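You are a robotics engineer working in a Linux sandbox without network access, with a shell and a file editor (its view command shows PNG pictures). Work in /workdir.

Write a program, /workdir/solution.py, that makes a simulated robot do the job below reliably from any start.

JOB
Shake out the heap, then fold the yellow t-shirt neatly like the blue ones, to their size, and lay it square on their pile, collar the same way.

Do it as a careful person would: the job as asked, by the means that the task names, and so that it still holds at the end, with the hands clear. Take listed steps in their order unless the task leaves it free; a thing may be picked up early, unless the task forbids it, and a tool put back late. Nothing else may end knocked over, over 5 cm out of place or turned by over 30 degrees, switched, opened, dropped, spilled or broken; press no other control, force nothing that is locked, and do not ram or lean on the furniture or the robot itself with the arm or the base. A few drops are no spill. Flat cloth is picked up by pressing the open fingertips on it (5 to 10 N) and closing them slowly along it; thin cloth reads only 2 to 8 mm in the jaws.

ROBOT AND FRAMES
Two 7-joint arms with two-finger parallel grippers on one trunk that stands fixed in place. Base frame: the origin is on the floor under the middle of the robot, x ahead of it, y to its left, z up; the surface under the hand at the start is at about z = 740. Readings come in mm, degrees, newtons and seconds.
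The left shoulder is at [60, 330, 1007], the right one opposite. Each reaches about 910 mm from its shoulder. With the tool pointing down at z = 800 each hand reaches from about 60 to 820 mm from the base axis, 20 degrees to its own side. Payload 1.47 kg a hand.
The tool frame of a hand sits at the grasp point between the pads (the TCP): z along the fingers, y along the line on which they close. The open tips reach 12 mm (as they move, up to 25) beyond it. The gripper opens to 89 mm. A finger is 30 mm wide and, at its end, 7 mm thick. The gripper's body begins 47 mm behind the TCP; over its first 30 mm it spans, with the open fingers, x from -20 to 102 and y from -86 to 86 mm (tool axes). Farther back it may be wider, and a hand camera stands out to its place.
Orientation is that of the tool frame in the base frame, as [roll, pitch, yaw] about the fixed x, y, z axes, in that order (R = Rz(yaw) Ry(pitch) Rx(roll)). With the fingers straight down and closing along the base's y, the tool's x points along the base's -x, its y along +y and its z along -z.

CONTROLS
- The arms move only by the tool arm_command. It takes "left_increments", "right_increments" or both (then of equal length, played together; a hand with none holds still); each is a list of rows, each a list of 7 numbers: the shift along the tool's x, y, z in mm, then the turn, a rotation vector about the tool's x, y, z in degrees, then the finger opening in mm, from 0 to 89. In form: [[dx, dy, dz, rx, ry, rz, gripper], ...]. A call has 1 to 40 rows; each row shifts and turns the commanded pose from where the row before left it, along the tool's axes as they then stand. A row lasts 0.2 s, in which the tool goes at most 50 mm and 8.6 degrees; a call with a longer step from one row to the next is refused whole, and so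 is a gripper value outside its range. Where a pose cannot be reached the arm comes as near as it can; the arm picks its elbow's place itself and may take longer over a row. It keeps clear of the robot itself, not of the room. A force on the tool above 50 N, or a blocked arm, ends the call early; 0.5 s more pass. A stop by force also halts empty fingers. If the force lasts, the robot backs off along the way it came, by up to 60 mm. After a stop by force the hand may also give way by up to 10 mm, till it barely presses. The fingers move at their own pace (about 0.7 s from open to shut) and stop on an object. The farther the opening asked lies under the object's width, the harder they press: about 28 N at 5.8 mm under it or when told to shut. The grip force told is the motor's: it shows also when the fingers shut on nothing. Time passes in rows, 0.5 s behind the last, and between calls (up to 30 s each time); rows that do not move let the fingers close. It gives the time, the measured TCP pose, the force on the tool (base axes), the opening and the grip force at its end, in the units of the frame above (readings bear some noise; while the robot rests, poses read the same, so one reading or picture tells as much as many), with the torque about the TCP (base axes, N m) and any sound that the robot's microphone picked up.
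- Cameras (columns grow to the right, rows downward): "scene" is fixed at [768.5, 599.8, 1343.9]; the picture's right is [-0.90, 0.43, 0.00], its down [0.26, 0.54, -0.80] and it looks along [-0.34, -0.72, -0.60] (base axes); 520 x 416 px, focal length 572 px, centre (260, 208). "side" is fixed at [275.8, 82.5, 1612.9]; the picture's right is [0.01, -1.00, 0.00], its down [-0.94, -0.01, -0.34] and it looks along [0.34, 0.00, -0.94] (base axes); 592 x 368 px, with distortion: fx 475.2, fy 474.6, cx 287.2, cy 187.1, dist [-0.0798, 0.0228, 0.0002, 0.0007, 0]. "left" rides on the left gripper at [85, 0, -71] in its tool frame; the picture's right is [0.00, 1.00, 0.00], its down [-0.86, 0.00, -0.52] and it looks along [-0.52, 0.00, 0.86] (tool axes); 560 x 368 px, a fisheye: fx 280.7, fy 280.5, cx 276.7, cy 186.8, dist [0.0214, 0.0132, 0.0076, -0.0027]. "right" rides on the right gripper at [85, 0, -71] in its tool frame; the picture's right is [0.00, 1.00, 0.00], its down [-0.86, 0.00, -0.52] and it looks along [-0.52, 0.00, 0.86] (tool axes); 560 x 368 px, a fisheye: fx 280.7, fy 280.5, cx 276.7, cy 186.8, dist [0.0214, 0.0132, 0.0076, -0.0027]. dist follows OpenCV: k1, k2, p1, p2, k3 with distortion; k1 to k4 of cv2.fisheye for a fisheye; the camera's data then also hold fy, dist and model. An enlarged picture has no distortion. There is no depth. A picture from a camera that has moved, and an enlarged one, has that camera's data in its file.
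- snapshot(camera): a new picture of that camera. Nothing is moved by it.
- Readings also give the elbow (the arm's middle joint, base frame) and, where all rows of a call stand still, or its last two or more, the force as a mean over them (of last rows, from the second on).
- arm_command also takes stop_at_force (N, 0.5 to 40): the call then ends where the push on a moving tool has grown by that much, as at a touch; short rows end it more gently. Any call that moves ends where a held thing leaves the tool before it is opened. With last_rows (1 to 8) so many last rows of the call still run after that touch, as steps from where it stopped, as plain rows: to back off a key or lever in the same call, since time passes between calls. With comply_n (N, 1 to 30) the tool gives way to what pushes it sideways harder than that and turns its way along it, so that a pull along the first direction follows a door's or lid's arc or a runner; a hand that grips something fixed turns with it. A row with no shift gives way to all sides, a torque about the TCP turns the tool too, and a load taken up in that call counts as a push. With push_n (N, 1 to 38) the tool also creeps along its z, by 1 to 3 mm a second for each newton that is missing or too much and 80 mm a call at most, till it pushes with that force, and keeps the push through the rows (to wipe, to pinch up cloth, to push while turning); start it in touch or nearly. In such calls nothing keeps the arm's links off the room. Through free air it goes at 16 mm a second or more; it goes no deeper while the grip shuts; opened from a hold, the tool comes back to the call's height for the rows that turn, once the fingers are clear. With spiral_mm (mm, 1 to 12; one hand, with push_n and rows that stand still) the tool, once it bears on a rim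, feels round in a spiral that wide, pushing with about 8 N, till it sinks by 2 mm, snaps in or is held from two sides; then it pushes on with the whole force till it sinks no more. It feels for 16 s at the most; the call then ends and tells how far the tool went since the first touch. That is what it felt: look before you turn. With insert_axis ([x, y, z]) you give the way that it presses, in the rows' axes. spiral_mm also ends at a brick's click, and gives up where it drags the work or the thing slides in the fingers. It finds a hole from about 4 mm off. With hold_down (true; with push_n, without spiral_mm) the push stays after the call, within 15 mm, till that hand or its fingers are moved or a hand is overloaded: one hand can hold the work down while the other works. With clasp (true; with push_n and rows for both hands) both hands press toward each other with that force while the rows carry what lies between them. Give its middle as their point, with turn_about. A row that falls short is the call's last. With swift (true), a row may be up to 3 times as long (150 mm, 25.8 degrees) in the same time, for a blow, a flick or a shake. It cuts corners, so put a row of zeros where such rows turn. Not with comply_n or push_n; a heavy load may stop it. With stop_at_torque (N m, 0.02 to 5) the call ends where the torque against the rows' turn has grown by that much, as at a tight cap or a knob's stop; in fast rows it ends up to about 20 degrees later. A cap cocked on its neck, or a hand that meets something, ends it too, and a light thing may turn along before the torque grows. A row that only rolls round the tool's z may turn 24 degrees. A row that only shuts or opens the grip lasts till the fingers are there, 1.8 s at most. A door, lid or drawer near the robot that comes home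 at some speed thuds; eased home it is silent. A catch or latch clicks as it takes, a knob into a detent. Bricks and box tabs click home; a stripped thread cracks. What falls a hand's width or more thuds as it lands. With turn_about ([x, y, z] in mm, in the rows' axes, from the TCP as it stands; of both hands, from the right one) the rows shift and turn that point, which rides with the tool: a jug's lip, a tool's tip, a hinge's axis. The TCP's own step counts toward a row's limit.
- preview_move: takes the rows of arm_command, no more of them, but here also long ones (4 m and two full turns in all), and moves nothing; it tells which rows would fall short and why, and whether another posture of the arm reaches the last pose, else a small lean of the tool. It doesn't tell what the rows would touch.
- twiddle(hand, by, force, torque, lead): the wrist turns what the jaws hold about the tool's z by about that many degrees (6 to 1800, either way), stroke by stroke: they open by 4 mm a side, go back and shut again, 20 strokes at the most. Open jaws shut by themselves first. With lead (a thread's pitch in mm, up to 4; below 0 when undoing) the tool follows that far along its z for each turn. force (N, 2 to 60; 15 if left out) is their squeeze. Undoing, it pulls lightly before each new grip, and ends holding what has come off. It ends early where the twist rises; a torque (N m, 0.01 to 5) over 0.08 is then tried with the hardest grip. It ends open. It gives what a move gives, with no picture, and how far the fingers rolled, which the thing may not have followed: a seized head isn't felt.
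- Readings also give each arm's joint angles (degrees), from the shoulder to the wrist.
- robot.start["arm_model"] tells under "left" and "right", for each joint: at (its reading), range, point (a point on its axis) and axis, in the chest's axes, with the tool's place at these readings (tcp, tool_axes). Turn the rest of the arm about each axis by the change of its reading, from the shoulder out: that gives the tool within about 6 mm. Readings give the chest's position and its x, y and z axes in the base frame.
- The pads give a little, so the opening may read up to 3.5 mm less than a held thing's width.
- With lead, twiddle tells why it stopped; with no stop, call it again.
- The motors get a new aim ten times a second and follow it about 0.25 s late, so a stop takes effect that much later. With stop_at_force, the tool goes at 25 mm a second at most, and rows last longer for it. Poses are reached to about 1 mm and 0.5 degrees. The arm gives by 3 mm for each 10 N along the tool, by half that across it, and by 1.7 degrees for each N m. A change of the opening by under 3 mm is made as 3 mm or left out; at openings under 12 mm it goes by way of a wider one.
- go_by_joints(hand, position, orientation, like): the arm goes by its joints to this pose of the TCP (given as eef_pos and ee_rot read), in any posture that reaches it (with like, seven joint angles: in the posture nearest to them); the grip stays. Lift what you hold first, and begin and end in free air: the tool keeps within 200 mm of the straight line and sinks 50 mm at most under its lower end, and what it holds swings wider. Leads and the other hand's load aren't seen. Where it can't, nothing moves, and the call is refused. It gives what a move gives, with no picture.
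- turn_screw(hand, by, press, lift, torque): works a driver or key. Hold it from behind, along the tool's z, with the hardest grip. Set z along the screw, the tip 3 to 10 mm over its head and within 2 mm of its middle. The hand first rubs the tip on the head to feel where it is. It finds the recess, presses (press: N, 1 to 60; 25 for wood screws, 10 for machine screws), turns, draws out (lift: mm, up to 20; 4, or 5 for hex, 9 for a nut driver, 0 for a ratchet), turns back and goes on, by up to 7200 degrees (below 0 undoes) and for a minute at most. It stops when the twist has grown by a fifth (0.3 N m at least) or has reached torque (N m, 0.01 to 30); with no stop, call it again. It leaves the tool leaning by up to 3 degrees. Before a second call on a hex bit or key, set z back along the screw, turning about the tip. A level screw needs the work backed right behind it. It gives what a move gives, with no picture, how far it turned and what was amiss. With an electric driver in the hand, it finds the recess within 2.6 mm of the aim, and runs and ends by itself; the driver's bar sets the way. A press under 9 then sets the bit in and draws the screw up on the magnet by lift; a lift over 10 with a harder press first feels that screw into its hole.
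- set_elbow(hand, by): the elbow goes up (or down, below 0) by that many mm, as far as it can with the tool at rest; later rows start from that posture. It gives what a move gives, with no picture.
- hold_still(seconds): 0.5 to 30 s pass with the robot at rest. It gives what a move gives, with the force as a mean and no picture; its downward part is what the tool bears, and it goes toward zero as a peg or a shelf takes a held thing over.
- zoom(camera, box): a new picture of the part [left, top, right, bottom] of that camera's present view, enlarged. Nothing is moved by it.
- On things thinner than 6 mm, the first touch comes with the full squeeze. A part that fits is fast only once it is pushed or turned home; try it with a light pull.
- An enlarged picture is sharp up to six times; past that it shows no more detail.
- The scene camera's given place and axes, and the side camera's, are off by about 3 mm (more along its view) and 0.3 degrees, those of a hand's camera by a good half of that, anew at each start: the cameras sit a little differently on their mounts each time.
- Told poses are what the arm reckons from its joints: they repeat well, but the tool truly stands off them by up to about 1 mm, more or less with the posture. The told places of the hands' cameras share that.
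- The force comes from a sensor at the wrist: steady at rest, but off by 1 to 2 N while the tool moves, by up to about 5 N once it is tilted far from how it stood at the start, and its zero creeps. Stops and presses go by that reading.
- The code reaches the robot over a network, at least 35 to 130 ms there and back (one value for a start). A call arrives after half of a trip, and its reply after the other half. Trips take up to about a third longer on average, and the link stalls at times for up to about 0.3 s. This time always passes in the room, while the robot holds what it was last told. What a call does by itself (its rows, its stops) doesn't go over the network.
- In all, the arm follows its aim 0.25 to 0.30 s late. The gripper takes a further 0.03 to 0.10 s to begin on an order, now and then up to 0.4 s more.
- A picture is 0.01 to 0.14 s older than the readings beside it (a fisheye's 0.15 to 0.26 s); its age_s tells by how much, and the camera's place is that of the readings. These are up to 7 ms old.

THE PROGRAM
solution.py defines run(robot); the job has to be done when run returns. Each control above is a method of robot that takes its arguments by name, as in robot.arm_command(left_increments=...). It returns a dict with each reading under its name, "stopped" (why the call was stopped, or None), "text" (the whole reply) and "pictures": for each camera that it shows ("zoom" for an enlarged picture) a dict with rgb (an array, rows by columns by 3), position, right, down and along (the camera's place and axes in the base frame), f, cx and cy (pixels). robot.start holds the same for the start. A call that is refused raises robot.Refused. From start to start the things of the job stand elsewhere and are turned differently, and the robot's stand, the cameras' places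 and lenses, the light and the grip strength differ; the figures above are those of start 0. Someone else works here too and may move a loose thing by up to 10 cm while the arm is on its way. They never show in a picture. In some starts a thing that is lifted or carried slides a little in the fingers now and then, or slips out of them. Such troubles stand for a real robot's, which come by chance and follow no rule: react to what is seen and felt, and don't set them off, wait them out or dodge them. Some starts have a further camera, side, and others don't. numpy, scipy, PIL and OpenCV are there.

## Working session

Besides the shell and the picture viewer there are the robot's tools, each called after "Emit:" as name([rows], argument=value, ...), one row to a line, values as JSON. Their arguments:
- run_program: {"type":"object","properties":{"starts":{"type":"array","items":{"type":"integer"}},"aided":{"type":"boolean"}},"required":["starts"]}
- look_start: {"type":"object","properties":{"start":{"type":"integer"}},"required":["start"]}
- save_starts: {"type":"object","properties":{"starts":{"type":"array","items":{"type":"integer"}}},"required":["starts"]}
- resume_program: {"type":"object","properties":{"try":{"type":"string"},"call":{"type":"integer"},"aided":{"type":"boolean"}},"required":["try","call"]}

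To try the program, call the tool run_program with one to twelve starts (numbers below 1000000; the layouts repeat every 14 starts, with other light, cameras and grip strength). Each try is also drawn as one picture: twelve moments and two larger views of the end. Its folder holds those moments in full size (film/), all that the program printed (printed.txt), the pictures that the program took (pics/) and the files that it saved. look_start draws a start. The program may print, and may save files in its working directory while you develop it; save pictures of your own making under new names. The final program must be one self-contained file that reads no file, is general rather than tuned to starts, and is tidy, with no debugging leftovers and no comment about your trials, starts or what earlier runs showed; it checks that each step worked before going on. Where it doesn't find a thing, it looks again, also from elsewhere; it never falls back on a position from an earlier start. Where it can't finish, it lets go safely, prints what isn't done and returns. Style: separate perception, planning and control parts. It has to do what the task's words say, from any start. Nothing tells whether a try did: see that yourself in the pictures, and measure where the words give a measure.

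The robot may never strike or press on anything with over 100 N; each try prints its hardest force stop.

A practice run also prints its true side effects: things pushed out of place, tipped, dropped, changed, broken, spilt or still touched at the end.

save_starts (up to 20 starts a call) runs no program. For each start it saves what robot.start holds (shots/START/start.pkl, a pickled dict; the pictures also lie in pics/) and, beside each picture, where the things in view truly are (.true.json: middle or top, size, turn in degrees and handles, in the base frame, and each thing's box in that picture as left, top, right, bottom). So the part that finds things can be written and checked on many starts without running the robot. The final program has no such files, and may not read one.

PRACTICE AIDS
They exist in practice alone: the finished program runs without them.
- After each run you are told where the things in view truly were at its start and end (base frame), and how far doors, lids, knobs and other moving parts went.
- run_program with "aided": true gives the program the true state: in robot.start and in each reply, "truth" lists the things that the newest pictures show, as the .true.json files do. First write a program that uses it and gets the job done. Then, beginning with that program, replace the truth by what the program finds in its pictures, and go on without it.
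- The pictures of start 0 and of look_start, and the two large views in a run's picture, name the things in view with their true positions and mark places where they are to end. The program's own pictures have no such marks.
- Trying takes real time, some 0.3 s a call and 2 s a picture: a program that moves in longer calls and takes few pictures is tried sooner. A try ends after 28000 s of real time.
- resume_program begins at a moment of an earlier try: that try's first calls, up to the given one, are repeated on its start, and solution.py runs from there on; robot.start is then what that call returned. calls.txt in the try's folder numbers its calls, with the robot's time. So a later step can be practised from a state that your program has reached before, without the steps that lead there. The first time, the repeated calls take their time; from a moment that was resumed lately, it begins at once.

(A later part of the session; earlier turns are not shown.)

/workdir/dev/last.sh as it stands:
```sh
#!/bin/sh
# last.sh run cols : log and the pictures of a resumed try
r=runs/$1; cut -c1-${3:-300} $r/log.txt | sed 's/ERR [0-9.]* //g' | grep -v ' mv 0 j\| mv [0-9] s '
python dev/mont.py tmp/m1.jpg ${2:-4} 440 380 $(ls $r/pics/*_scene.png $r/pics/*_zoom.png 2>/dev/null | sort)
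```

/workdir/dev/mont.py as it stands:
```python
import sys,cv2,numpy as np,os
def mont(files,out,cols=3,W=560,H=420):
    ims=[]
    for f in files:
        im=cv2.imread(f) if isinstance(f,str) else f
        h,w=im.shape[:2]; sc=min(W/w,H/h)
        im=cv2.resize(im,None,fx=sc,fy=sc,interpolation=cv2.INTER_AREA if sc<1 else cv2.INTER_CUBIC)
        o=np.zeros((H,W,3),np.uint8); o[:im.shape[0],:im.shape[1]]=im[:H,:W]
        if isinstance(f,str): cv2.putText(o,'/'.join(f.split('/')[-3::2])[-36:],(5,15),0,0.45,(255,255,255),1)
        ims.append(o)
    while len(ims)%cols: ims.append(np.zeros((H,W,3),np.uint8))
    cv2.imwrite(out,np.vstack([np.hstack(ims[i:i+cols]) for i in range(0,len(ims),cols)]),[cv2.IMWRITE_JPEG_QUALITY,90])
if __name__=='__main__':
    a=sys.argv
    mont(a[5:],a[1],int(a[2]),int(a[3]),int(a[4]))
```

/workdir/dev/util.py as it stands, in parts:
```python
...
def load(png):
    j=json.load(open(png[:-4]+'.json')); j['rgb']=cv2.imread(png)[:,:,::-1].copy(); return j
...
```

```bash
cd /workdir; cat dev/x6.py
```

```text
# ---- experiments from a strip (resumed)
def VARIANT(n):
    return {}


def roll_routes(outward, stations):
    def for_points(left, right):
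        def routes(hand, plan):
            apart = SIDE[hand] * unit(left - right)
            sideways = plan.shut.lean - (plan.shut.lean @ outward) * outward
            for tilt, dodge in ((30, 0), (30, 12), (18, 0), (18, 12), (8, 0), (8, 12), (0, 0)):
                poses = [reaching(hand, above(plan.grasp.point + along * outward + 1.5 * apart, rise), plan.shut.yaw,
                                  sideways - share * (tilt * outward + dodge * apart)) for along, rise, share in stations]
                yield 0.7 * (30 + poses[-1].lean @ outward) + 0.3 * dodge, poses + letting_go(hand, poses[-1], outward)
        return routes
    return for_points


def shot(arms, *cams):
    for cam in cams:
        try:
            arms.robot.snapshot(camera=cam)
        except arms.robot.Refused:
            pass


def fold_half(arms, strip, stations, v=192.0):
    outward = -strip.up
    grasps = [ridge_grasps(strip.world((s * 70, v)), outward, 8.0) for s in (1, -1)]
    cost, plans = two_handed(*grasps, roll_routes(outward, stations), arms.foresee)
    D.plans("half", cost, plans)
    arms.pinch(plans)
    for part in (slice(0, 2), slice(2, 3), slice(3, 4), slice(4, 6), slice(6, None)):
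        arms.follow({h: plans[h].route[part] for h in HANDS}, step=30.0)
        shot(arms, "scene")


def packet_of(arms, chart, mask, up, name="packet"):
    packet, width, length = box_of(chart, mask, up)
    D.chart(chart, name, [], [packet.world(np.array([[1, 1], [1, -1], [-1, -1], [-1, 1], [1, 1]]) * [width / 2, length / 2])], mask)
    D.log("PACKET", packet.origin, heading(packet.up), width, length)
    return packet, width, length


def look_packet(arms, place, up, z=12.0, height=380):
    yaw = bearing("left", place)
    arms.withdraw({"left": looking("left", above(place, height), yaw)})
    view = arms.view("left")
    arms.close_up("left", view, [above(place + 190 * toward(a), z) for a in range(0, 360, 45)])
    chart = Chart([view], z=TABLE_Z + z, size=(900, 1280))
    return packet_of(arms, chart, chart.shirt(), up)


def slide(arms, packet, goals, push=4.0):
    hand, opening = "left", 80.0
    turn = wrap(heading(goals[-1].up) - heading(packet.up))
    yaw = bearing(hand, packet.origin) + wrap(bearing(hand, goals[-1].origin) - turn - bearing(hand, packet.origin), 360)
    def at(frame, height):
        pose = reaching(hand, above(frame.origin, height - 10), yaw + wrap(heading(frame.up) - heading(packet.up)), grip=opening)
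        return pose
    arms.travel({hand: at(packet, 80)})
    arms.move([{hand: at(packet, h)} for h in (35, 20, 12)])
    arms.move([{hand: arms.pose(hand), "rows": 4}], push_n=push)
    height = arms.tip(hand)[2] + 10 - TABLE_Z
    D.log("pressed at", height)
    arms.move([{hand: at(goal, height)} for goal in goals], step=25.0, turn=6.0, push_n=push)
    shot(arms, "right")
    arms.move([{hand: arms.pose(hand)._replace(position=arms.position(hand) + [0, 0, 80])}])


def trailer(pile, grip, swing, bend, axle=184.0):
    """(pinch place, packet's up) along the way, backward from the end."""
    lead = heading(pile.direction(grip))
    point, out = pile.world(grip) - axle * toward(lead), []
    for d in range(0, 600, 5):
        angle = lead - swing * min(1, d / bend)
        out.append((point + axle * toward(angle), angle - lead))
        point = point - 5 * toward(angle)
        if abs(pile.local(out[-1][0])[0]) > 175:
            break
    return out[::-1]


def watch(arms, pile):
    place = np.array([400.0, 20.0])
    way = heading(pile.origin - place)
    arms.withdraw({"right": reaching("right", above(place, 230), way - 90, 17 * toward(way - 90) + 38 * toward(way), OPEN)})


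def peek(arms, place):
    view = arms.view("right")
    try:
        arms.close_up("right", view, [above(place + 220 * toward(a), z) for a in range(0, 360, 45) for z in (0, 100)])
    except arms.robot.Refused as e:
        D.log("zoom", str(e))


def drag_on(arms, packet, size, pile, corner, swing, bend, lift=88.0, depth=38.0):
    hand = "left"
    tip = packet.world(np.array(corner) * size / 2)
    inward = unit(-packet.direction(corner))
    grip = packet.local(tip + depth * inward)
    way = trailer(pile, grip, swing, bend)[::6][::1] + [(pile.world(grip), 0.0)]
    grasps = [Grasp(tip + depth * inward, inward, depth + 16, 1.0, 8.0, 0.0, 7.0)]
    turn = wrap(heading(pile.up) - heading(packet.up))

    def routes(hand, plan):
        for tilt in (30, 20, 10):
            poses = [reaching(hand, above(plan.grasp.point, 45), plan.shut.yaw, plan.shut.lean)]
            for k, (point, angle) in enumerate(way):
                back = toward(heading(inward) + turn + angle)
                rise = 66 if k == len(way) - 1 else lift if k < len(way) - 3 else 76
                poses.append(reaching(hand, above(point, rise), plan.shut.yaw + turn + angle, tilt * back))
            yield 30 - tilt, poses + letting_go(hand, poses[-1], -back)
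    cost, plans = best_plans({hand: with_routes(hand, grasps, routes)}, arms.foresee)
    D.plans("drag", cost, plans)
    route = plans[hand].route
    arms.pinch(plans)
    n = len(route) - 3
    cuts = [0, 2, n // 3 + 1, 2 * n // 3, n, n + 3]
    for a, b in zip(cuts, cuts[1:]):
        arms.follow({hand: route[a:b]}, step=32.0)
        peek(arms, (arms.tip(hand)[:2] + packet.origin) / 2 if b < n else pile.origin)



def hang_on(arms, packet, size, pile, corner=(1, -1), depth=38.0):
    hand = "left"
    tip = packet.world(np.array(corner) * size / 2)
    inward = unit(-packet.direction(corner))
    grip = packet.local(tip + depth * inward)
    hang = np.linalg.norm(size) - depth - 15
    tail = unit(packet.origin - packet.world(grip))
    goal, back = pile.world(grip), unit(pile.origin - pile.world(grip))
    grasps = [Grasp(tip + depth * inward, inward, depth + 16, 1.0, 8.0, 0.0, 7.0)]
    turn = wrap(heading(pile.up) - heading(packet.up))

    def routes(hand, plan):
        p, yaw = plan.grasp.point, plan.shut.yaw
        for tilt in (30, 20, 10):
            poses = [reaching(hand, above(p + 0.15 * hang * tail, 0.5 * hang), yaw, plan.shut.lean),
                     reaching(hand, above(p + 0.6 * hang * tail, hang + 85), yaw)]
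            poses += [reaching(hand, above(goal + along * back, 50 + rise), yaw + turn, share * tilt * back) for along, rise, share in (
                (hang + 25, hang + 35, 0), (hang + 15, hang - 5, 0), (0.8 * hang, 0.85 * hang, 0.2), (0.48 * hang, 0.6 * hang, 0.5), (0.18 * hang, 0.33 * hang, 0.8), (0, 36, 1), (0, 24, 1))]
            yield 30 - tilt, poses + letting_go(hand, poses[-1], -back)
    cost, plans = best_plans({hand: with_routes(hand, grasps, routes)}, arms.foresee)
    D.plans("hang", cost, plans)
    route = plans[hand].route
    arms.pinch(plans)
    cuts = [0, 2, 3, 5, 7, 9, 12]
    for a, b in zip(cuts, cuts[1:]):
        arms.follow({hand: route[a:b]}, step=32.0)
        if b == 2:
            shot(arms, "scene")
            watch(arms, pile)
        else:
            peek(arms, pile.origin, 120 + (b < 6) * 160)


def peek(arms, place, top=100):
    view = arms.view("right")
    arms.close_up("right", view, [above(place + 200 * toward(a), z) for a in range(0, 360, 45) for z in (0, top)])



def side_drag(arms, packet, size, pile, v=0.0, lift=92.0, depth=32.0, tilts=(30, 20, 10)):
    hand = "left"
    grip = np.array([size[0] / 2 - depth, v])
    inward, back = -across(packet.up), -across(pile.up)
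    grasps = [Grasp(packet.world(grip), inward, depth + 16, 1.0, 9.0, 0.0, 8.0)]
    turn = wrap(heading(pile.up) - heading(packet.up))
    goal = pile.world(grip + [12, 0])

    def routes(hand, plan):
        p, yaw = plan.grasp.point, plan.shut.yaw
        for tilt in tilts:
            poses = [reaching(hand, above(p, 50), yaw, plan.shut.lean)]
            poses += [reaching(hand, above(p + share * (goal - p), rise), yaw + turn, tilt * back)
                      for share, rise in ((0.04, lift), (0.3, lift), (0.55, lift), (0.8, 90), (1, 88), (1, 76))]
            yield 30 - tilt, poses + letting_go(hand, poses[-1], -back)
    cost, plans = best_plans({hand: with_routes(hand, grasps, routes)}, arms.foresee)
    D.plans("side drag", cost, plans)
    route = plans[hand].route
    arms.pinch(plans)
    cuts = [0, 2, 3, 4, 7, 10]
    for a, b in zip(cuts, cuts[1:]):
        arms.follow({hand: route[a:b]}, step=32.0)
        peek(arms, pile.world((-80, 0)))


def watch(arms, pile):
    place = np.array([300.0, 40.0])
    way = heading(pile.origin - place)
    arms.withdraw({"right": reaching("right", above(place, 230), way - 90, 17 * toward(way - 90) + 38 * toward(way), OPEN)})



def fold_drag(arms, packet, size, pile, lift=88.0, depth=30.0, tilts=(30, 20, 10), step=48.0):
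    hand = "left"
    grip = np.array([0, depth - size[1] / 2])
    inward, back = packet.up, pile.up
    grasps = [Grasp(packet.world(grip), inward, depth + 12, 1.0, 4.0, slant, slant) for slant in range(6, 36, 3)]
    turn = wrap(heading(pile.up) - heading(packet.up))
    goal = pile.world(grip + [0, -10])

    def routes(hand, plan):
        p, yaw = plan.grasp.point, plan.shut.yaw
        for tilt in tilts:
            poses = [reaching(hand, above(p, 50), yaw, plan.shut.lean)]
            poses += [reaching(hand, above(p + share * (goal - p), rise), yaw + turn, tilt * back)
                      for share, rise in ((0.04, lift), (0.35, lift), (0.6, lift), (0.8, 90), (1, 88), (1, 74))]
            yield 30 - tilt, poses + letting_go(hand, poses[-1], -back)
    cost, plans = best_plans({hand: with_routes(hand, grasps, routes)}, arms.foresee)
    D.plans("fold drag", cost, plans)
    route = plans[hand].route
    arms.pinch(plans)
    cuts = [0, 2, 3, 4, 5, 6, 7, 10]
    for a, b in zip(cuts, cuts[1:]):
        arms.follow({hand: route[a:b]}, step=step if b < 8 else 30.0)
        if b != 7:
            peek(arms, pile.world((0, 80)))


def shifted(frame, uv):
    return Frame(frame.world(uv), frame.up)



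def corner_drag(arms, packet, size, pile, lift=84.0, depth=40.0, tilts=(30, 20, 10), step=40.0, corner=(1, -1)):
    hand = "left"
    tip = packet.world(np.array(corner) * size / 2)
    inward, back = -packet.direction(corner), -pile.direction(corner)
    grip = packet.local(tip + depth * inward)
    grasps = [Grasp(tip + depth * inward, inward, depth + 10, 1.0, 8.0, 0.0, slant) for slant in (7.0, 12.0)]
    turn = wrap(heading(pile.up) - heading(packet.up))
    goal = pile.world(grip) - 10 * back

    def routes(hand, plan):
        p, yaw = plan.grasp.point, plan.shut.yaw
        for tilt in tilts:
            poses = [reaching(hand, above(p, 45), yaw, plan.shut.lean)]
            poses += [reaching(hand, above(p + share * (goal - p), rise), yaw + turn * min(1, 3 * share), tilt * back)
                      for share, rise in ((0.04, lift), (0.3, lift), (0.45, lift), (0.6, 88), (0.75, 88), (0.88, 88), (1, 88), (1, 76))]
            yield 30 - tilt, poses + letting_go(hand, poses[-1], -back)
    cost, plans = best_plans({hand: with_routes(hand, grasps, routes)}, arms.foresee)
    D.plans("corner drag", cost, plans)
    route = plans[hand].route
    arms.pinch(plans)
    cuts = [0, 2, 3, 4, 5, 6, 7, 8, 9, 12]
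    for a, b in zip(cuts, cuts[1:]):
        arms.follow({hand: route[a:b]}, step=step if b < 10 else 30.0)
        if b in (2, 4, 6, 8, 12):
            peek(arms, pile.world((-50, 50)))



def run(robot):
    arms = Arms(robot)
    D.arms = arms
    X.update(ridge=40.0, peel=14.0)
    lane = Frame(np.array([345.0, 70.0]), np.array([1.0, 0.0]))
    pile = Frame(np.array([589.0, 570.0]), toward(12))
    chart = Chart([arms.view(hand) for hand in HANDS])
    match = Match(chart, chart.shirt(), outline_of(FOLDED, FOLDED), Frame(np.array([345.0, 56.0]), toward(0)))
    fold_half(arms, match.frame, [(-45, 60, 0), (-122, 136, 0), (-40, 125, 0.3), (25, 90, 0.6), (70, 48, 0.9), (90, 22, 1)])
    chart, mask = survey(arms, lane, "packet")
    packet, width, length = packet_of(arms, chart, mask, match.frame.up)
    arms.travel({"right": parked("right")})
    slide(arms, shifted(packet, (0, -65)), [shifted(pile, (-250, 242)), shifted(pile, (4, 242))], 6.0)
    packet, width, length = look_packet(arms, pile.world((0, 300)), pile.up)
    watch(arms, pile)
    fold_drag(arms, packet, np.array([width, length]), pile, step=40.0)
    look_packet(arms, pile.origin, pile.up, 62.0, 400)
```

Emit:
resume_program(try="014_start3", call=82, aided=true)

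```text
start 3: the program ran to its end; ended at 231 s after 60 calls; force stops 0; side effects: none; picture: runs/019_start3/film.png
truly, at the start (base frame, mm): yellow t-shirt middle [555.0, 148.0, 775.0], its own corners (two of the hem, then the upper outer ends) [[562.0, 192.0, 741.0], [582.0, 142.0, 742.0], [564.0, 32.0, 741.0], [497.0, 188.0, 741.0]], the middle of its top edge [554.0, 118.0, 796.0], 18% lying open; folded blue t-shirt middle [589.0, 570.0, 779.0], turned -78.0 degrees; folded blue t-shirt middle [600.0, 582.0, 758.0], turned -80.0 degrees; white laundry board middle [594.0, 575.0, 744.0], turned -79.0 degrees; napkin middle [619.0, -275.0, 753.0], its own corners [[577.0, -243.0, 741.0], [625.0, -181.0, 743.0], [789.0, -253.0, 741.0], [544.0, -397.0, 741.0]], 41% lying open
truly, at the end (base frame, mm): yellow t-shirt middle [593.0, 561.0, 802.0], its own corners (two of the hem, then the upper outer ends) [[651.0, 620.0, 797.0], [666.0, 509.0, 799.0], [636.0, 595.0, 796.0], [637.0, 540.0, 802.0]], the middle of its top edge [707.0, 580.0, 772.0], 30% lying open; folded blue t-shirt middle [579.0, 563.0, 779.0], turned -84.0 degrees; folded blue t-shirt middle [609.0, 575.0, 758.0], turned -85.0 degrees; white laundry board middle [620.0, 572.0, 744.0], turned -82.0 degrees
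```

```bash
cd /workdir; dev/last.sh 019_start3
```

```text
 159.3    10s costs [49]
 159.3    10s PLAN half 49 left at [556,124] closing 0 sweep 1 open 40 yaw 90 lean [0,0] cost 19.07 end lean [8,0]
 159.3    10s PLAN half 49 right at [555,-15.66] closing 12 sweep 1 open 40 yaw -78 lean [0,0] cost 27 end lean [18,0]
 167.7    45s   mv 3  L [536,127,774] y 90 l [0,0] g 40 F [0,0,0.4] R [536,-17.2,774] y -78 l [0,0] g 40 F [1,-0.1,0.4]  | [[347,105,742],[349,7,742],[682,90,741],[677,39,745]] [760,56,748] 0.53 768 BLUE [[589,570,12]]
 169.9    86s   mv 8 p L [557,125,769] y 90 l [0,0] g 7.2 F [-2.4,0.3,7.5] R [556,-11.2,769] y -78 l [0,1] g 6.4 F [-1.6,-0.1,7.2]  | [[379,116,742],[378,9,742],[682,90,741],[676,39,746]] [760,56,747] 0.5 770
 172.0   128s   mv 7  L [678,127,897] y 90 l [0,0] g 7.2 F [-0.4,-0.2,-0.1] R [676,-20,896] y -79 l [2,1] g 3.2 F [0.3,-0.1,-0.2]  | [[587,107,742],[573,10,742],[689,90,741],[689,37,751]] [778,56,747] 0.27 888
 174.0   146s   mv 3  L [594,128,886] y 90 l [2,0] g 7.2 F [-0.2,0,0.1] R [593,-18.1,885] y -78 l [5,0] g 3.2 F [0.6,-0.2,-0.1]  | [[585,107,742],[567,10,742],[660,87,741],[655,34,748]] [748,52,747] 0.25 877
 175.3   156s   mv 3  L [528,128,851] y 90 l [5,0] g 7.2 F [-0.2,-0.1,0.3] R [526,-17.7,850] y -79 l [10,0] g 3.2 F [-0.1,0.2,0]  | [[578,107,741],[559,10,741],[639,87,741],[632,33,747]] [723,51,744] 0.28 843
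 176.9   169s   mv 5  L [462,128,783] y 90 l [8,0] g 7.2 F [0.3,0,1] R [457,-18.1,782] y -79 l [18,0] g 3.2 F [0.9,0,0.4]  | [[549,104,741],[533,8,741],[600,83,742],[586,29,749]] [676,46,743] 0.29 780
 179.0   181s   mv 6  L [425,128,863] y 90 l [4,0] g 24 F [-0.3,0,0.5] R [424,-16.9,862] y -78 l [9,0] g 24 F [0.6,-0.5,0]  | [[549,104,741],[533,8,741],[600,83,741],[588,30,749]] [676,46,744] 0.3 782
 189.3   195s PACKET [562,51] -4.01 192 236
 194.0   203s   mv 3  L [499,55,769] y 5 l [0,0] g 80 F [-0.2,-0.2,3.2]  | [[549,104,741],[533,8,741],[600,83,741],[587,30,748]] [676,46,743] 0.3 777
 195.4   214s   mv 4 p L [499,55,766] y 5 l [0,0] g 80 F [0.2,0.6,4.3]  | [[549,104,741],[533,8,741],[600,84,741],[587,30,748]] [676,46,743] 0.3 776
 195.4   214s pressed at 11.2
 202.1   256s   mv 31 p L [814,621,772] y 21 l [28,11] g 80 F [-0.1,-0.1,2.4]  | [[848,617,741],[806,523,741],[890,582,741],[860,538,747]] [948,521,743] 0.28 801 BLUE [[600,582,10],[589,570,12]]
 203.3   266s   mv 2  L [813,620,851] y 21 l [28,11] g 80 F [0.1,0.2,0.4]  | [[848,617,741],[806,523,741],[890,582,741],[860,538,747]] [948,521,744] 0.29 800 BLUE [[589,570,12],[600,582,10]]
 205.3   274s PACKET [851,571] -22 196 230
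 211.0   281s PLAN fold drag 34 left at [772,602] closing -22 sweep 1 open 42 yaw 68 lean [12,6] cost 34 end lean [10,2]
 214.9   288s   mv 3  L [749,609,777] y 68 l [12,6] g 42 F [-1.4,-0.8,5.6]  | [[848,617,741],[806,523,741],[890,582,741],[860,538,747]] [948,521,744] 0.29 800 BLUE [[600,582,10],[590,570,12]]
 217.1   302s   mv 8 p L [767,603,773] y 68 l [12,6] g 2.8 F [-0.9,0.6,3.9]  | [[848,617,741],[806,523,741],[891,582,741],[861,537,748]] [949,522,743] 0.28 802 BLUE [[627,578,7],[616,567,9]]
 219.1   314s   mv 7  L [756,598,851] y 102 l [12,3] g 2.8 F [-0.4,0,-0.2]  | [[831,616,741],[794,525,741],[877,587,741],[852,538,747]] [944,533,742] 0.27 838 BLUE [[616,567,9],[627,578,7]]
 220.3   326s   mv 3  L [672,583,851] y 102 l [10,2] g 2.8 F [0.2,0.5,-0.5]  | [[772,624,741],[781,525,742],[803,615,742],[799,560,754]] [885,590,745] 0.27 838
 221.7   340s   mv 2  L [603,569,851] y 102 l [10,2] g 2.8 F [0.7,0,0.1]  | [[746,637,754],[762,526,757],[735,614,765],[737,558,775]] [807,597,749] 0.27 848 BLUE [[600,566,7],[621,577,6]]
 223.5   359s   mv 2  L [547,559,852] y 102 l [10,2] g 2.8 F [0.5,0.2,0.1]  | [[703,629,783],[717,519,778],[691,606,793],[693,550,799]] [757,589,757] 0.27 850 BLUE [[581,563,6],[610,575,5]]
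 224.6   370s   mv 2  L [492,548,850] y 102 l [10,2] g 2.8 F [0.1,-0.1,0.1]  | [[651,620,797],[667,510,799],[636,595,796],[637,540,802]] [707,580,772] 0.29 846 BLUE [[579,563,6],[609,575,5]]
 225.4   379s   mv 1  L [492,548,838] y 102 l [10,2] g 2.8 F [0,0.3,0.5]  | [[651,620,797],[666,509,798],[636,595,796],[637,540,802]] [707,580,772] 0.29 838
 227.4   387s   mv 6  L [456,541,917] y 102 l [5,1] g 24 F [0.2,0.2,0.2]  | [[651,620,797],[666,509,799],[636,595,796],[637,540,802]] [707,580,772] 0.3 829
 230.7   396s PACKET [594,559] 7.43 198 220
```

View /workdir/tmp/m1.jpg

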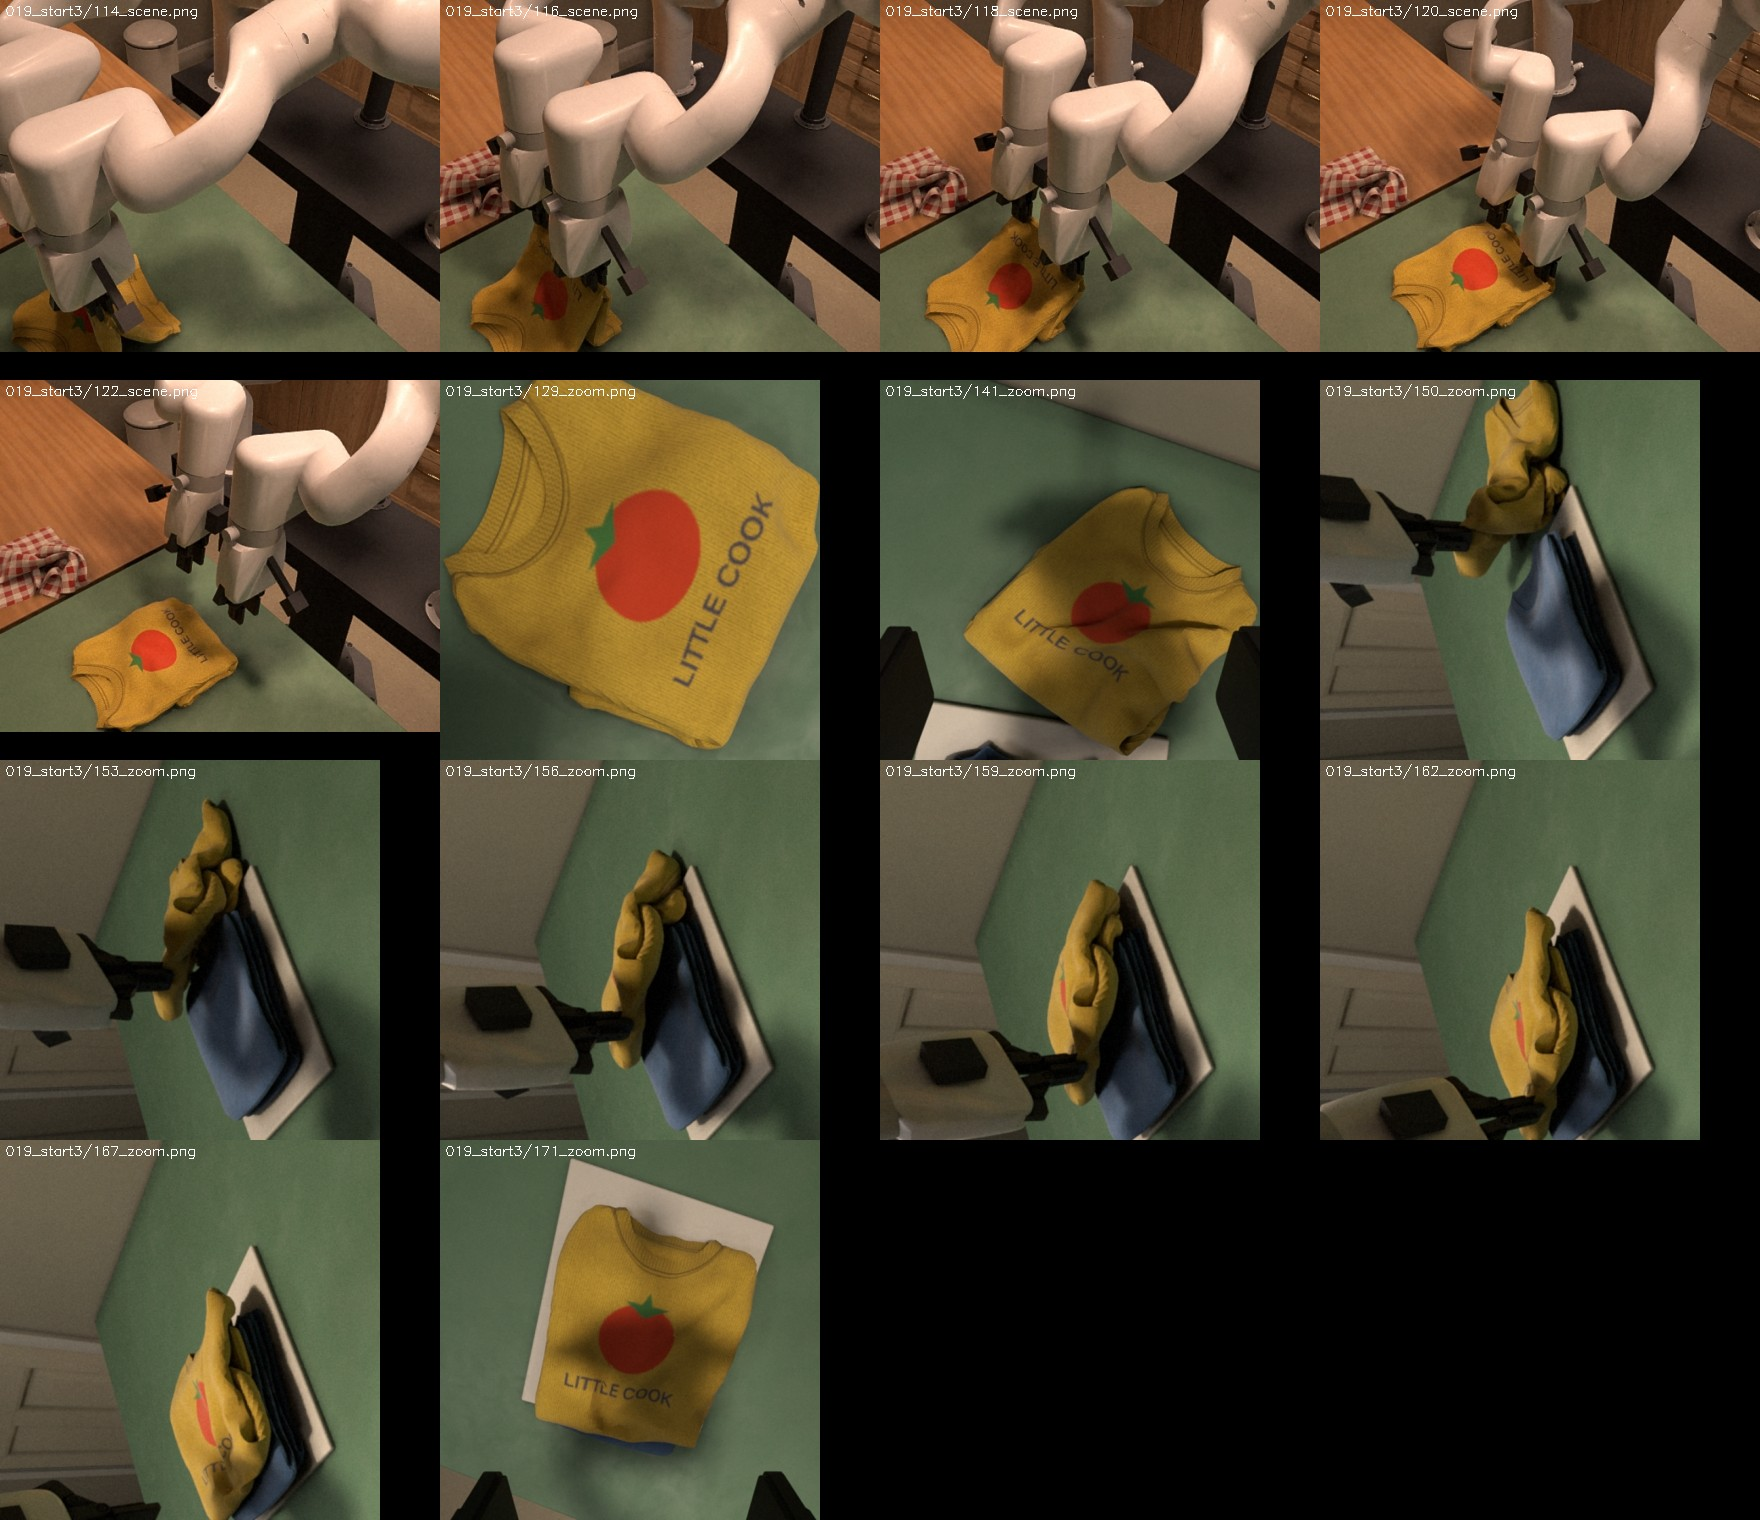

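View /workdir/runs/019_start3/film.png

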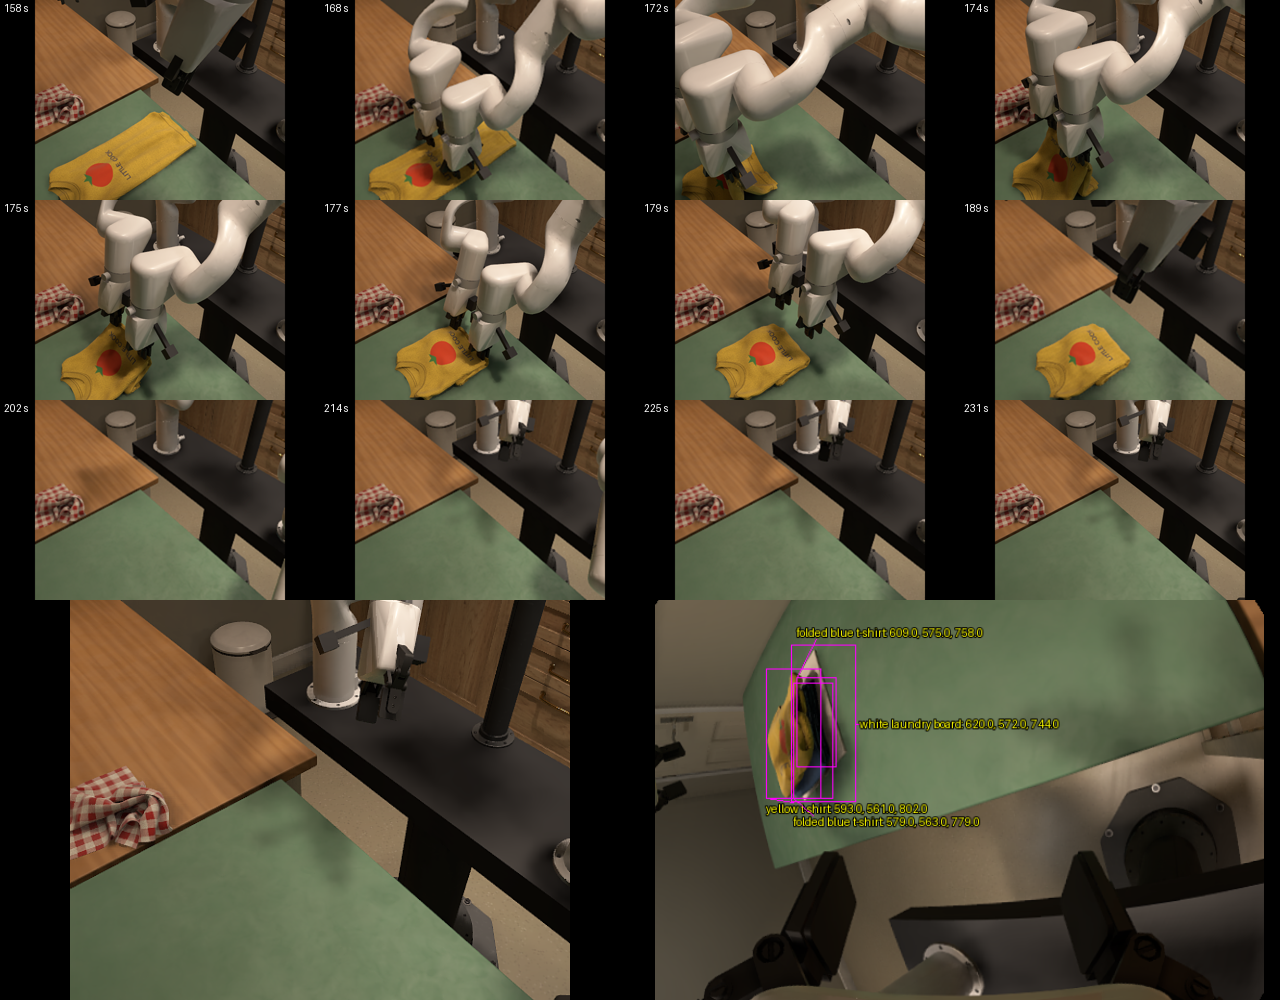

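```bash
cd /workdir; python dev/mont.py tmp/m2.jpg 2 800 800 runs/019_start3/pics/167_zoom.png runs/019_start3/pics/171_zoom.png; ls runs/019_start3 runs/019_start3/film
```

```text
runs/019_start3:
calls.txt
d01_packet.jpg
d02_packet.jpg
d03_packet.jpg
film
film.png
joints.txt
log.txt
pics
printed.txt
solution.py

runs/019_start3/film:
00_158s.png
01_168s.png
02_172s.png
03_174s.png
04_175s.png
05_177s.png
06_179s.png
07_189s.png
08_202s.png
09_214s.png
10_225s.png
11_231s.png
```

View /workdir/tmp/m2.jpg

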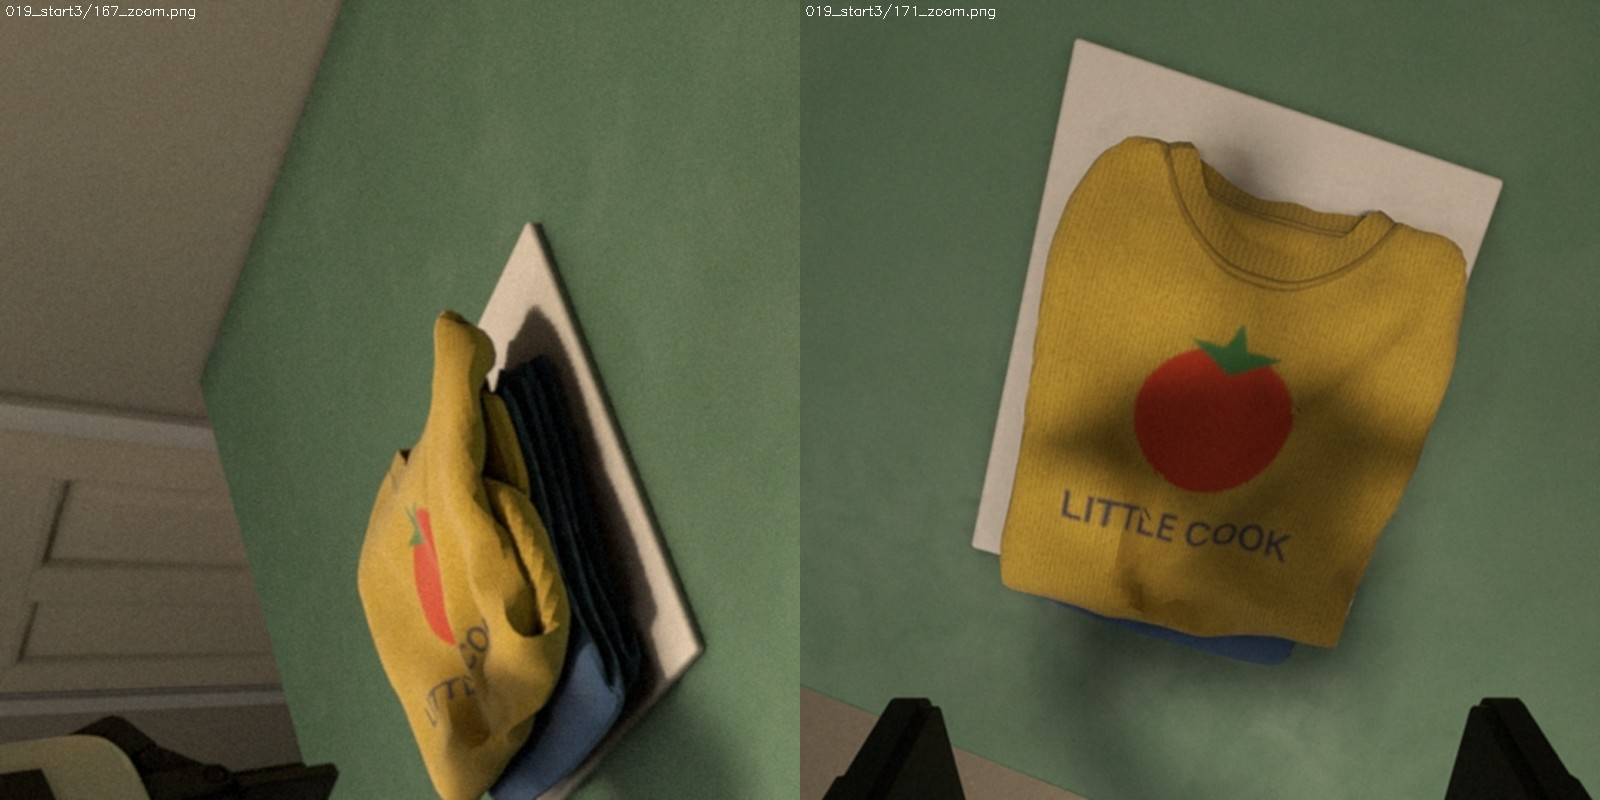

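```bash
cd /workdir; for s in 12 13; do python - <<E
import json,glob
seen={}
for f in glob.glob('shots/$s/**/*.true.json',recursive=True):
    d=json.load(open(f)); d=d['things'] if isinstance(d,dict) else d
    for t in d: seen[(t['name'],tuple(t['centre']))]=t.get('yaw')
print($s,seen)
E
done; ls runs/014_start10/pics | head -20; cat runs/014_start10/calls.txt | head -20; cat dev/fake2.py; cat dev/dry.py; cat dev/fake.py; cat dev/build.py; ls dev
```

```text
12 {('yellow t-shirt', (554.0, 148.0, 775.0)): None, ('folded blue t-shirt', (581.0, 487.0, 779.0)): -79.0, ('folded blue t-shirt', (592.0, 499.0, 758.0)): -82.0, ('white laundry board', (586.0, 493.0, 744.0)): -81.0, ('napkin', (619.0, -275.0, 753.0)): None}
13 {('yellow t-shirt', (558.0, 44.0, 772.0)): None, ('folded blue t-shirt', (605.0, 380.0, 779.0)): -85.0, ('napkin', (620.0, -375.0, 753.0)): None, ('folded blue t-shirt', (617.0, 388.0, 758.0)): -87.0, ('white laundry board', (609.0, 385.0, 744.0)): -86.0}
000_left.json
000_left.png
000_right.json
000_right.png
000_scene.json
000_scene.png
000_side.json
000_side.png
005_left.json
005_left.png
006_right.json
006_right.png
009_left.json
009_left.png
010_zoom.json
010_zoom.png
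021_left.json
021_left.png
033_right.json
033_right.png
1 2.3 s go_by_joints
2 4.9 s go_by_joints
3 5.9 s arm_command
4 6.0 s snapshot
5 6.1 s snapshot
6 8.4 s go_by_joints
7 9.4 s arm_command
8 9.5 s snapshot
9 9.6 s zoom
10 11.2 s arm_command
11 12.6 s arm_command
12 14.1 s arm_command
13 18.4 s arm_command
14 25.1 s arm_command
15 26.5 s go_by_joints
16 27.5 s arm_command
17 27.6 s snapshot
18 29.7 s arm_command
19 31.8 s arm_command
20 35.6 s arm_command
"""Kinematic check of an experiment: made-up charts."""
import sys,os,shutil; sys.path.insert(0,'/workdir/dev'); sys.path.insert(0,'/workdir')
import numpy as np, cv2, fake, solution as S
shutil.rmtree('/workdir/tmp/fake',ignore_errors=True); os.makedirs('/workdir/tmp/fake'); os.chdir('/workdir/tmp/fake')
def synth(chart,poly):
    m=np.zeros(chart.seen.shape,np.uint8); cv2.fillPoly(m,[np.round((poly-chart.corner)/2)[:,::-1].astype(np.int32)],1); return m>0
box=np.array([[1,1],[1,-1],[-1,-1],[-1,1]])*[94,115]
F=lambda x,y,a:S.Frame(np.array([x,y],float),S.toward(a))
shapes=eval(sys.argv[2])
def shirt(self): return synth(self,shapes.pop(0) if len(shapes)>1 else shapes[0])
S.Chart.shirt=shirt
_m=S.Arms.move
def move(self,legs,step=48.,turn=8.3,**o): o.pop('push_n',None); _m(self,legs,step,turn,**o)
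S.Arms.move=move
r=fake.Fake(int(sys.argv[1])); 
for h in S.HANDS:
    g=S.looking(h,np.array([565,70+133*S.SIDE[h],1290]),-70.*S.SIDE[h])
    r.start.update(r.go_by_joints(h,g.position,S.Rotation.from_matrix(S.orientation(g.yaw,g.lean)).as_euler('xyz',degrees=True),S.easy_posture(h,g)))
S.run(r); print(open('log.txt').read())


# dry run: made-up charts, hands 135 mm above the table, no pressing
import os
TABLE_Z = 740.0 if os.environ.get('FAKE') else 870.0
class Dry:
    n = 0; k = 0; f = Frame(np.zeros(2), toward(0))
def synth(poly, front=False):
    chart = Chart([])
    chart.seen[:] = True
    m = np.zeros(chart.seen.shape, np.uint8)
    cv2.fillPoly(m, [np.round((poly - chart.corner) / 2)[:, ::-1].astype(np.int32)], 1)
    chart.rgb[m > 0] = (220, 180, 40)
    chart.warm[:] = 0; chart.yellow[:] = 0
    chart.warm[m > 0] = 1.0 if front else 0.4
    chart.yellow[m > 0] = 1.2
    return chart, m > 0
_survey, _move = survey, Arms.move
def survey(arms, lane, name):
    arms.withdraw({hand: looking(hand, np.array([565, lane.origin[1] + 133 * SIDE[hand], 1290]), -70.0 * SIDE[hand]) for hand in HANDS})
    n = D.layout(arms.robot); c = lane.origin[1]; far = n // 2 % 2
    f = Frame(np.array([345.0, c]), toward(3)) if far else Frame(np.array([763.0, c]), toward(177))
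    Dry.n += 1
    if name == "laid" and Dry.n == 2:
        s = 1 if n % 3 else -1
        g = Frame(np.array([290.0, c + s * 100]), toward(-s * 35))
        return synth(g.world(np.array([(160, 0), (158, 242), (196, 236), (238, 316), (157, 370), (50, 418), (20, 406), (-20, 406), (-50, 418), (-157, 370), (-230, 316)]) * [s, 1]), True)
    if name == "laid":
        near = Dry.up[0] > 0
        f = Frame(np.array([345.0, c]), toward(3)) if near else Frame(np.array([758.0, c]), toward(177))
        Dry.f = f
        Dry.k += 1
        return synth(f.world(whole(FULL if Dry.k > 4 else [(160, 0), (158, 242), (190, 350), (157, 370), (50, 418), (20, 406)])), Dry.k > 1 or n % 2)
    f, far = Dry.f, Dry.f.up[0] > 0
    if name == "one": return synth(f.world(outline_of(*(FOLDED, FULL)[::min((1, -1), key=lambda s: abs(f.world((s * FOLD_U, 200))[1]))])))
    if name == "strip": return synth(f.world(whole(FOLDED)))
    if name == "packet": return synth(f.world(whole([(92, 195), (92, 418)])))
    chart = Chart([arms.view(h) for h in HANDS], z=743)
    return chart, chart.shirt()
def shake_out(*a): pass
def look_at_pile(arms, place):
    arms.withdraw({"left": looking("left", above(place, 400 + 740 - TABLE_Z), 0.0)})
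    view = arms.view("left")
    arms.close_up("left", view, [above(place + 190 * toward(a), 50 + 740 - TABLE_Z) for a in range(0, 360, 45)])
    return Chart([view], z=788)
def move(self, legs, step=48.0, turn=8.3, **options):
    options.pop("push_n", None)
    try:
        _move(self, legs, step, turn, **options)
    except Setback as e:
        D.log("SETBACK", e)
Arms.move = move
Arms.check_hold = lambda *a: None
_spread = spread
def spread(*a):
    Dry.up = _spread(*a)
    return Dry.up
"""Kinematic stand-in for the robot: checks row limits and reach, shows a stored ortho picture."""
import sys,pickle,copy,os; sys.path.insert(0,'/workdir/dev')
import numpy as np, cv2
from scipy.spatial.transform import Rotation as Rot
import kin, lib0
class Fake:
    class Refused(Exception): pass
    def __init__(s,n=0,pic=None,ik=True):
        s.start=pickle.load(open(f'/workdir/shots/{n}/start.pkl','rb')); s.r={k:v for k,v in s.start.items() if k not in('pictures','arm_model','text')}
        s.r['text']=''; s.src=lib0.View(pic or s.start['pictures']['left']); s.useik=ik
        s.p={h:np.array(s.r[h+'_eef_pos']) for h in lib0.HANDS}; s.R={h:Rot.from_euler('xyz',s.r[h+'_ee_rot'],degrees=True).as_matrix() for h in lib0.HANDS}
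        s.q={h:np.array(s.r[h+'_joint angles']) for h in lib0.HANDS}
    def arm_command(s,**k):
        m=3 if k.get('swift') else 1
        for h in lib0.HANDS:
            rows=k.get(h+'_increments')
            if not rows: continue
            assert 1<=len(rows)<=40; worst=0
            for r in rows:
                assert np.linalg.norm(r[:3])<=50*m and np.linalg.norm(r[3:6])<=8.6*m and 0<=r[6]<=89,r
                s.p[h]=s.p[h]+s.R[h]@r[:3]; s.R[h]=s.R[h]@Rot.from_rotvec(r[3:6],degrees=True).as_matrix()
                if s.useik:
                    s.q[h],e=kin.ARMS[h].ik(s.p[h],s.R[h],s.q[h],25); worst=max(worst,e)
            if worst>3: print('reach',s.r['t'],h,round(worst),s.p[h].round(),s.q[h].round())
            n=len(rows)
            if not s.useik:
                import solution as S; sg=S.SIDE[h]; y=S.heading(s.R[h][:,0]); b=S.bearing(h,s.p[h]); s.q[h][6]=sg*S.wrap(y-b)
            s.r.update({h+'_eef_pos':list(s.p[h]),h+'_ee_rot':list(Rot.from_matrix(s.R[h]).as_euler('xyz',degrees=True)),h+'_joint angles':list(s.q[h]),h+'_finger_gap':max(2.4,rows[-1][6])})
        s.r['t']=round(s.r['t']+0.2*n+0.5,1)
        return dict(s.r)
    def go_by_joints(s,hand,position,orientation,like):
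        h=hand; s.p[h]=np.array(position); s.R[h]=Rot.from_euler('xyz',orientation,degrees=True).as_matrix()
        s.q[h],e=kin.ARMS[h].ik(s.p[h],s.R[h],like)
        s.r.update({h+'_eef_pos':list(s.p[h]),h+'_ee_rot':list(orientation),h+'_joint angles':list(s.q[h])}); s.r['t']+=2
        return dict(s.r)
    def hold_still(s,seconds): return dict(s.r)
    def render(s,pic,shape):
        pic['rgb']=np.zeros(shape+(3,),np.uint8); v=lib0.View(pic)
        px=np.stack(np.meshgrid(np.arange(shape[1]),np.arange(shape[0])),-1)
        u=s.src.project(v.on_plane(px,742)).astype(np.float32)
        pic['rgb']=cv2.remap(s.src.rgb,u,None,cv2.INTER_LINEAR); return pic
    def cam(s,h):
        R=s.R[h]; pic=dict(s.start['pictures'][h]); pic.update(position=s.p[h]+R@[85,0,-71],right=R@[0,1,0],down=R@[-0.855,0,-0.519],along=R@[-0.519,0,0.855]); return pic
    def snapshot(s,camera):
        if camera not in s.p: return dict(s.r,pictures={camera:s.start['pictures'][camera]})
        return dict(s.r,pictures={camera:s.render(s.cam(camera),(368,560))})
    def zoom(s,camera,box):
        pic=s.cam(camera); pic['rgb']=0; v=lib0.View(pic); d=v.rays(np.array([box[:2],box[2:]],float))@v.R.T; d=d[:,:2]/d[:,2:]
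        f=560/np.ptp(d,axis=0).max(); c=280-f*d.mean(0); pic.update(f=f,fy=f,cx=c[0],cy=c[1],model=None)
        return dict(s.r,pictures={'zoom':s.render(pic,(560,560))})
if __name__=='__main__':
    os.environ['FAKE']='1'
    sys.path.insert(0,'/workdir'); import solution, shutil
    shutil.rmtree('/workdir/tmp/fake',ignore_errors=True); os.makedirs('/workdir/tmp/fake'); os.chdir('/workdir/tmp/fake')
    import util
    solution.run(Fake(int(sys.argv[1]),util.load('/workdir/'+sys.argv[2]) if len(sys.argv)>2 else None,ik=True))
import sys,re
parts=[p for p in sys.argv[1:] if not p.startswith('-')]
final='-final' in sys.argv
src=''.join(open(p).read() for p in parts)
if final: src=''.join(l for l in src.splitlines(True) if '# dbg' not in l)
else: src+=open('/workdir/src/z_debug.py').read()
out=[a[3:] for a in sys.argv if a.startswith('-o=')]
compile(src,'solution.py','exec')
open(out[0] if out else '/workdir/solution.py','w').write(src)
b.sh
brief.py
build.py
chain2d.py
crop.py
data.py
dry.py
e1.py
e2.py
e3.py
e4.py
fake.py
fake2.py
grid.sh
j1.py
j2.py
j3.py
j4.py
kin.py
last.sh
lib0.py
mont.py
off.py
util.py
v1.py
v2.py
v3.py
v4.py
x1.py
x2.py
x3.py
x4.py
x5.py
x6.py
```

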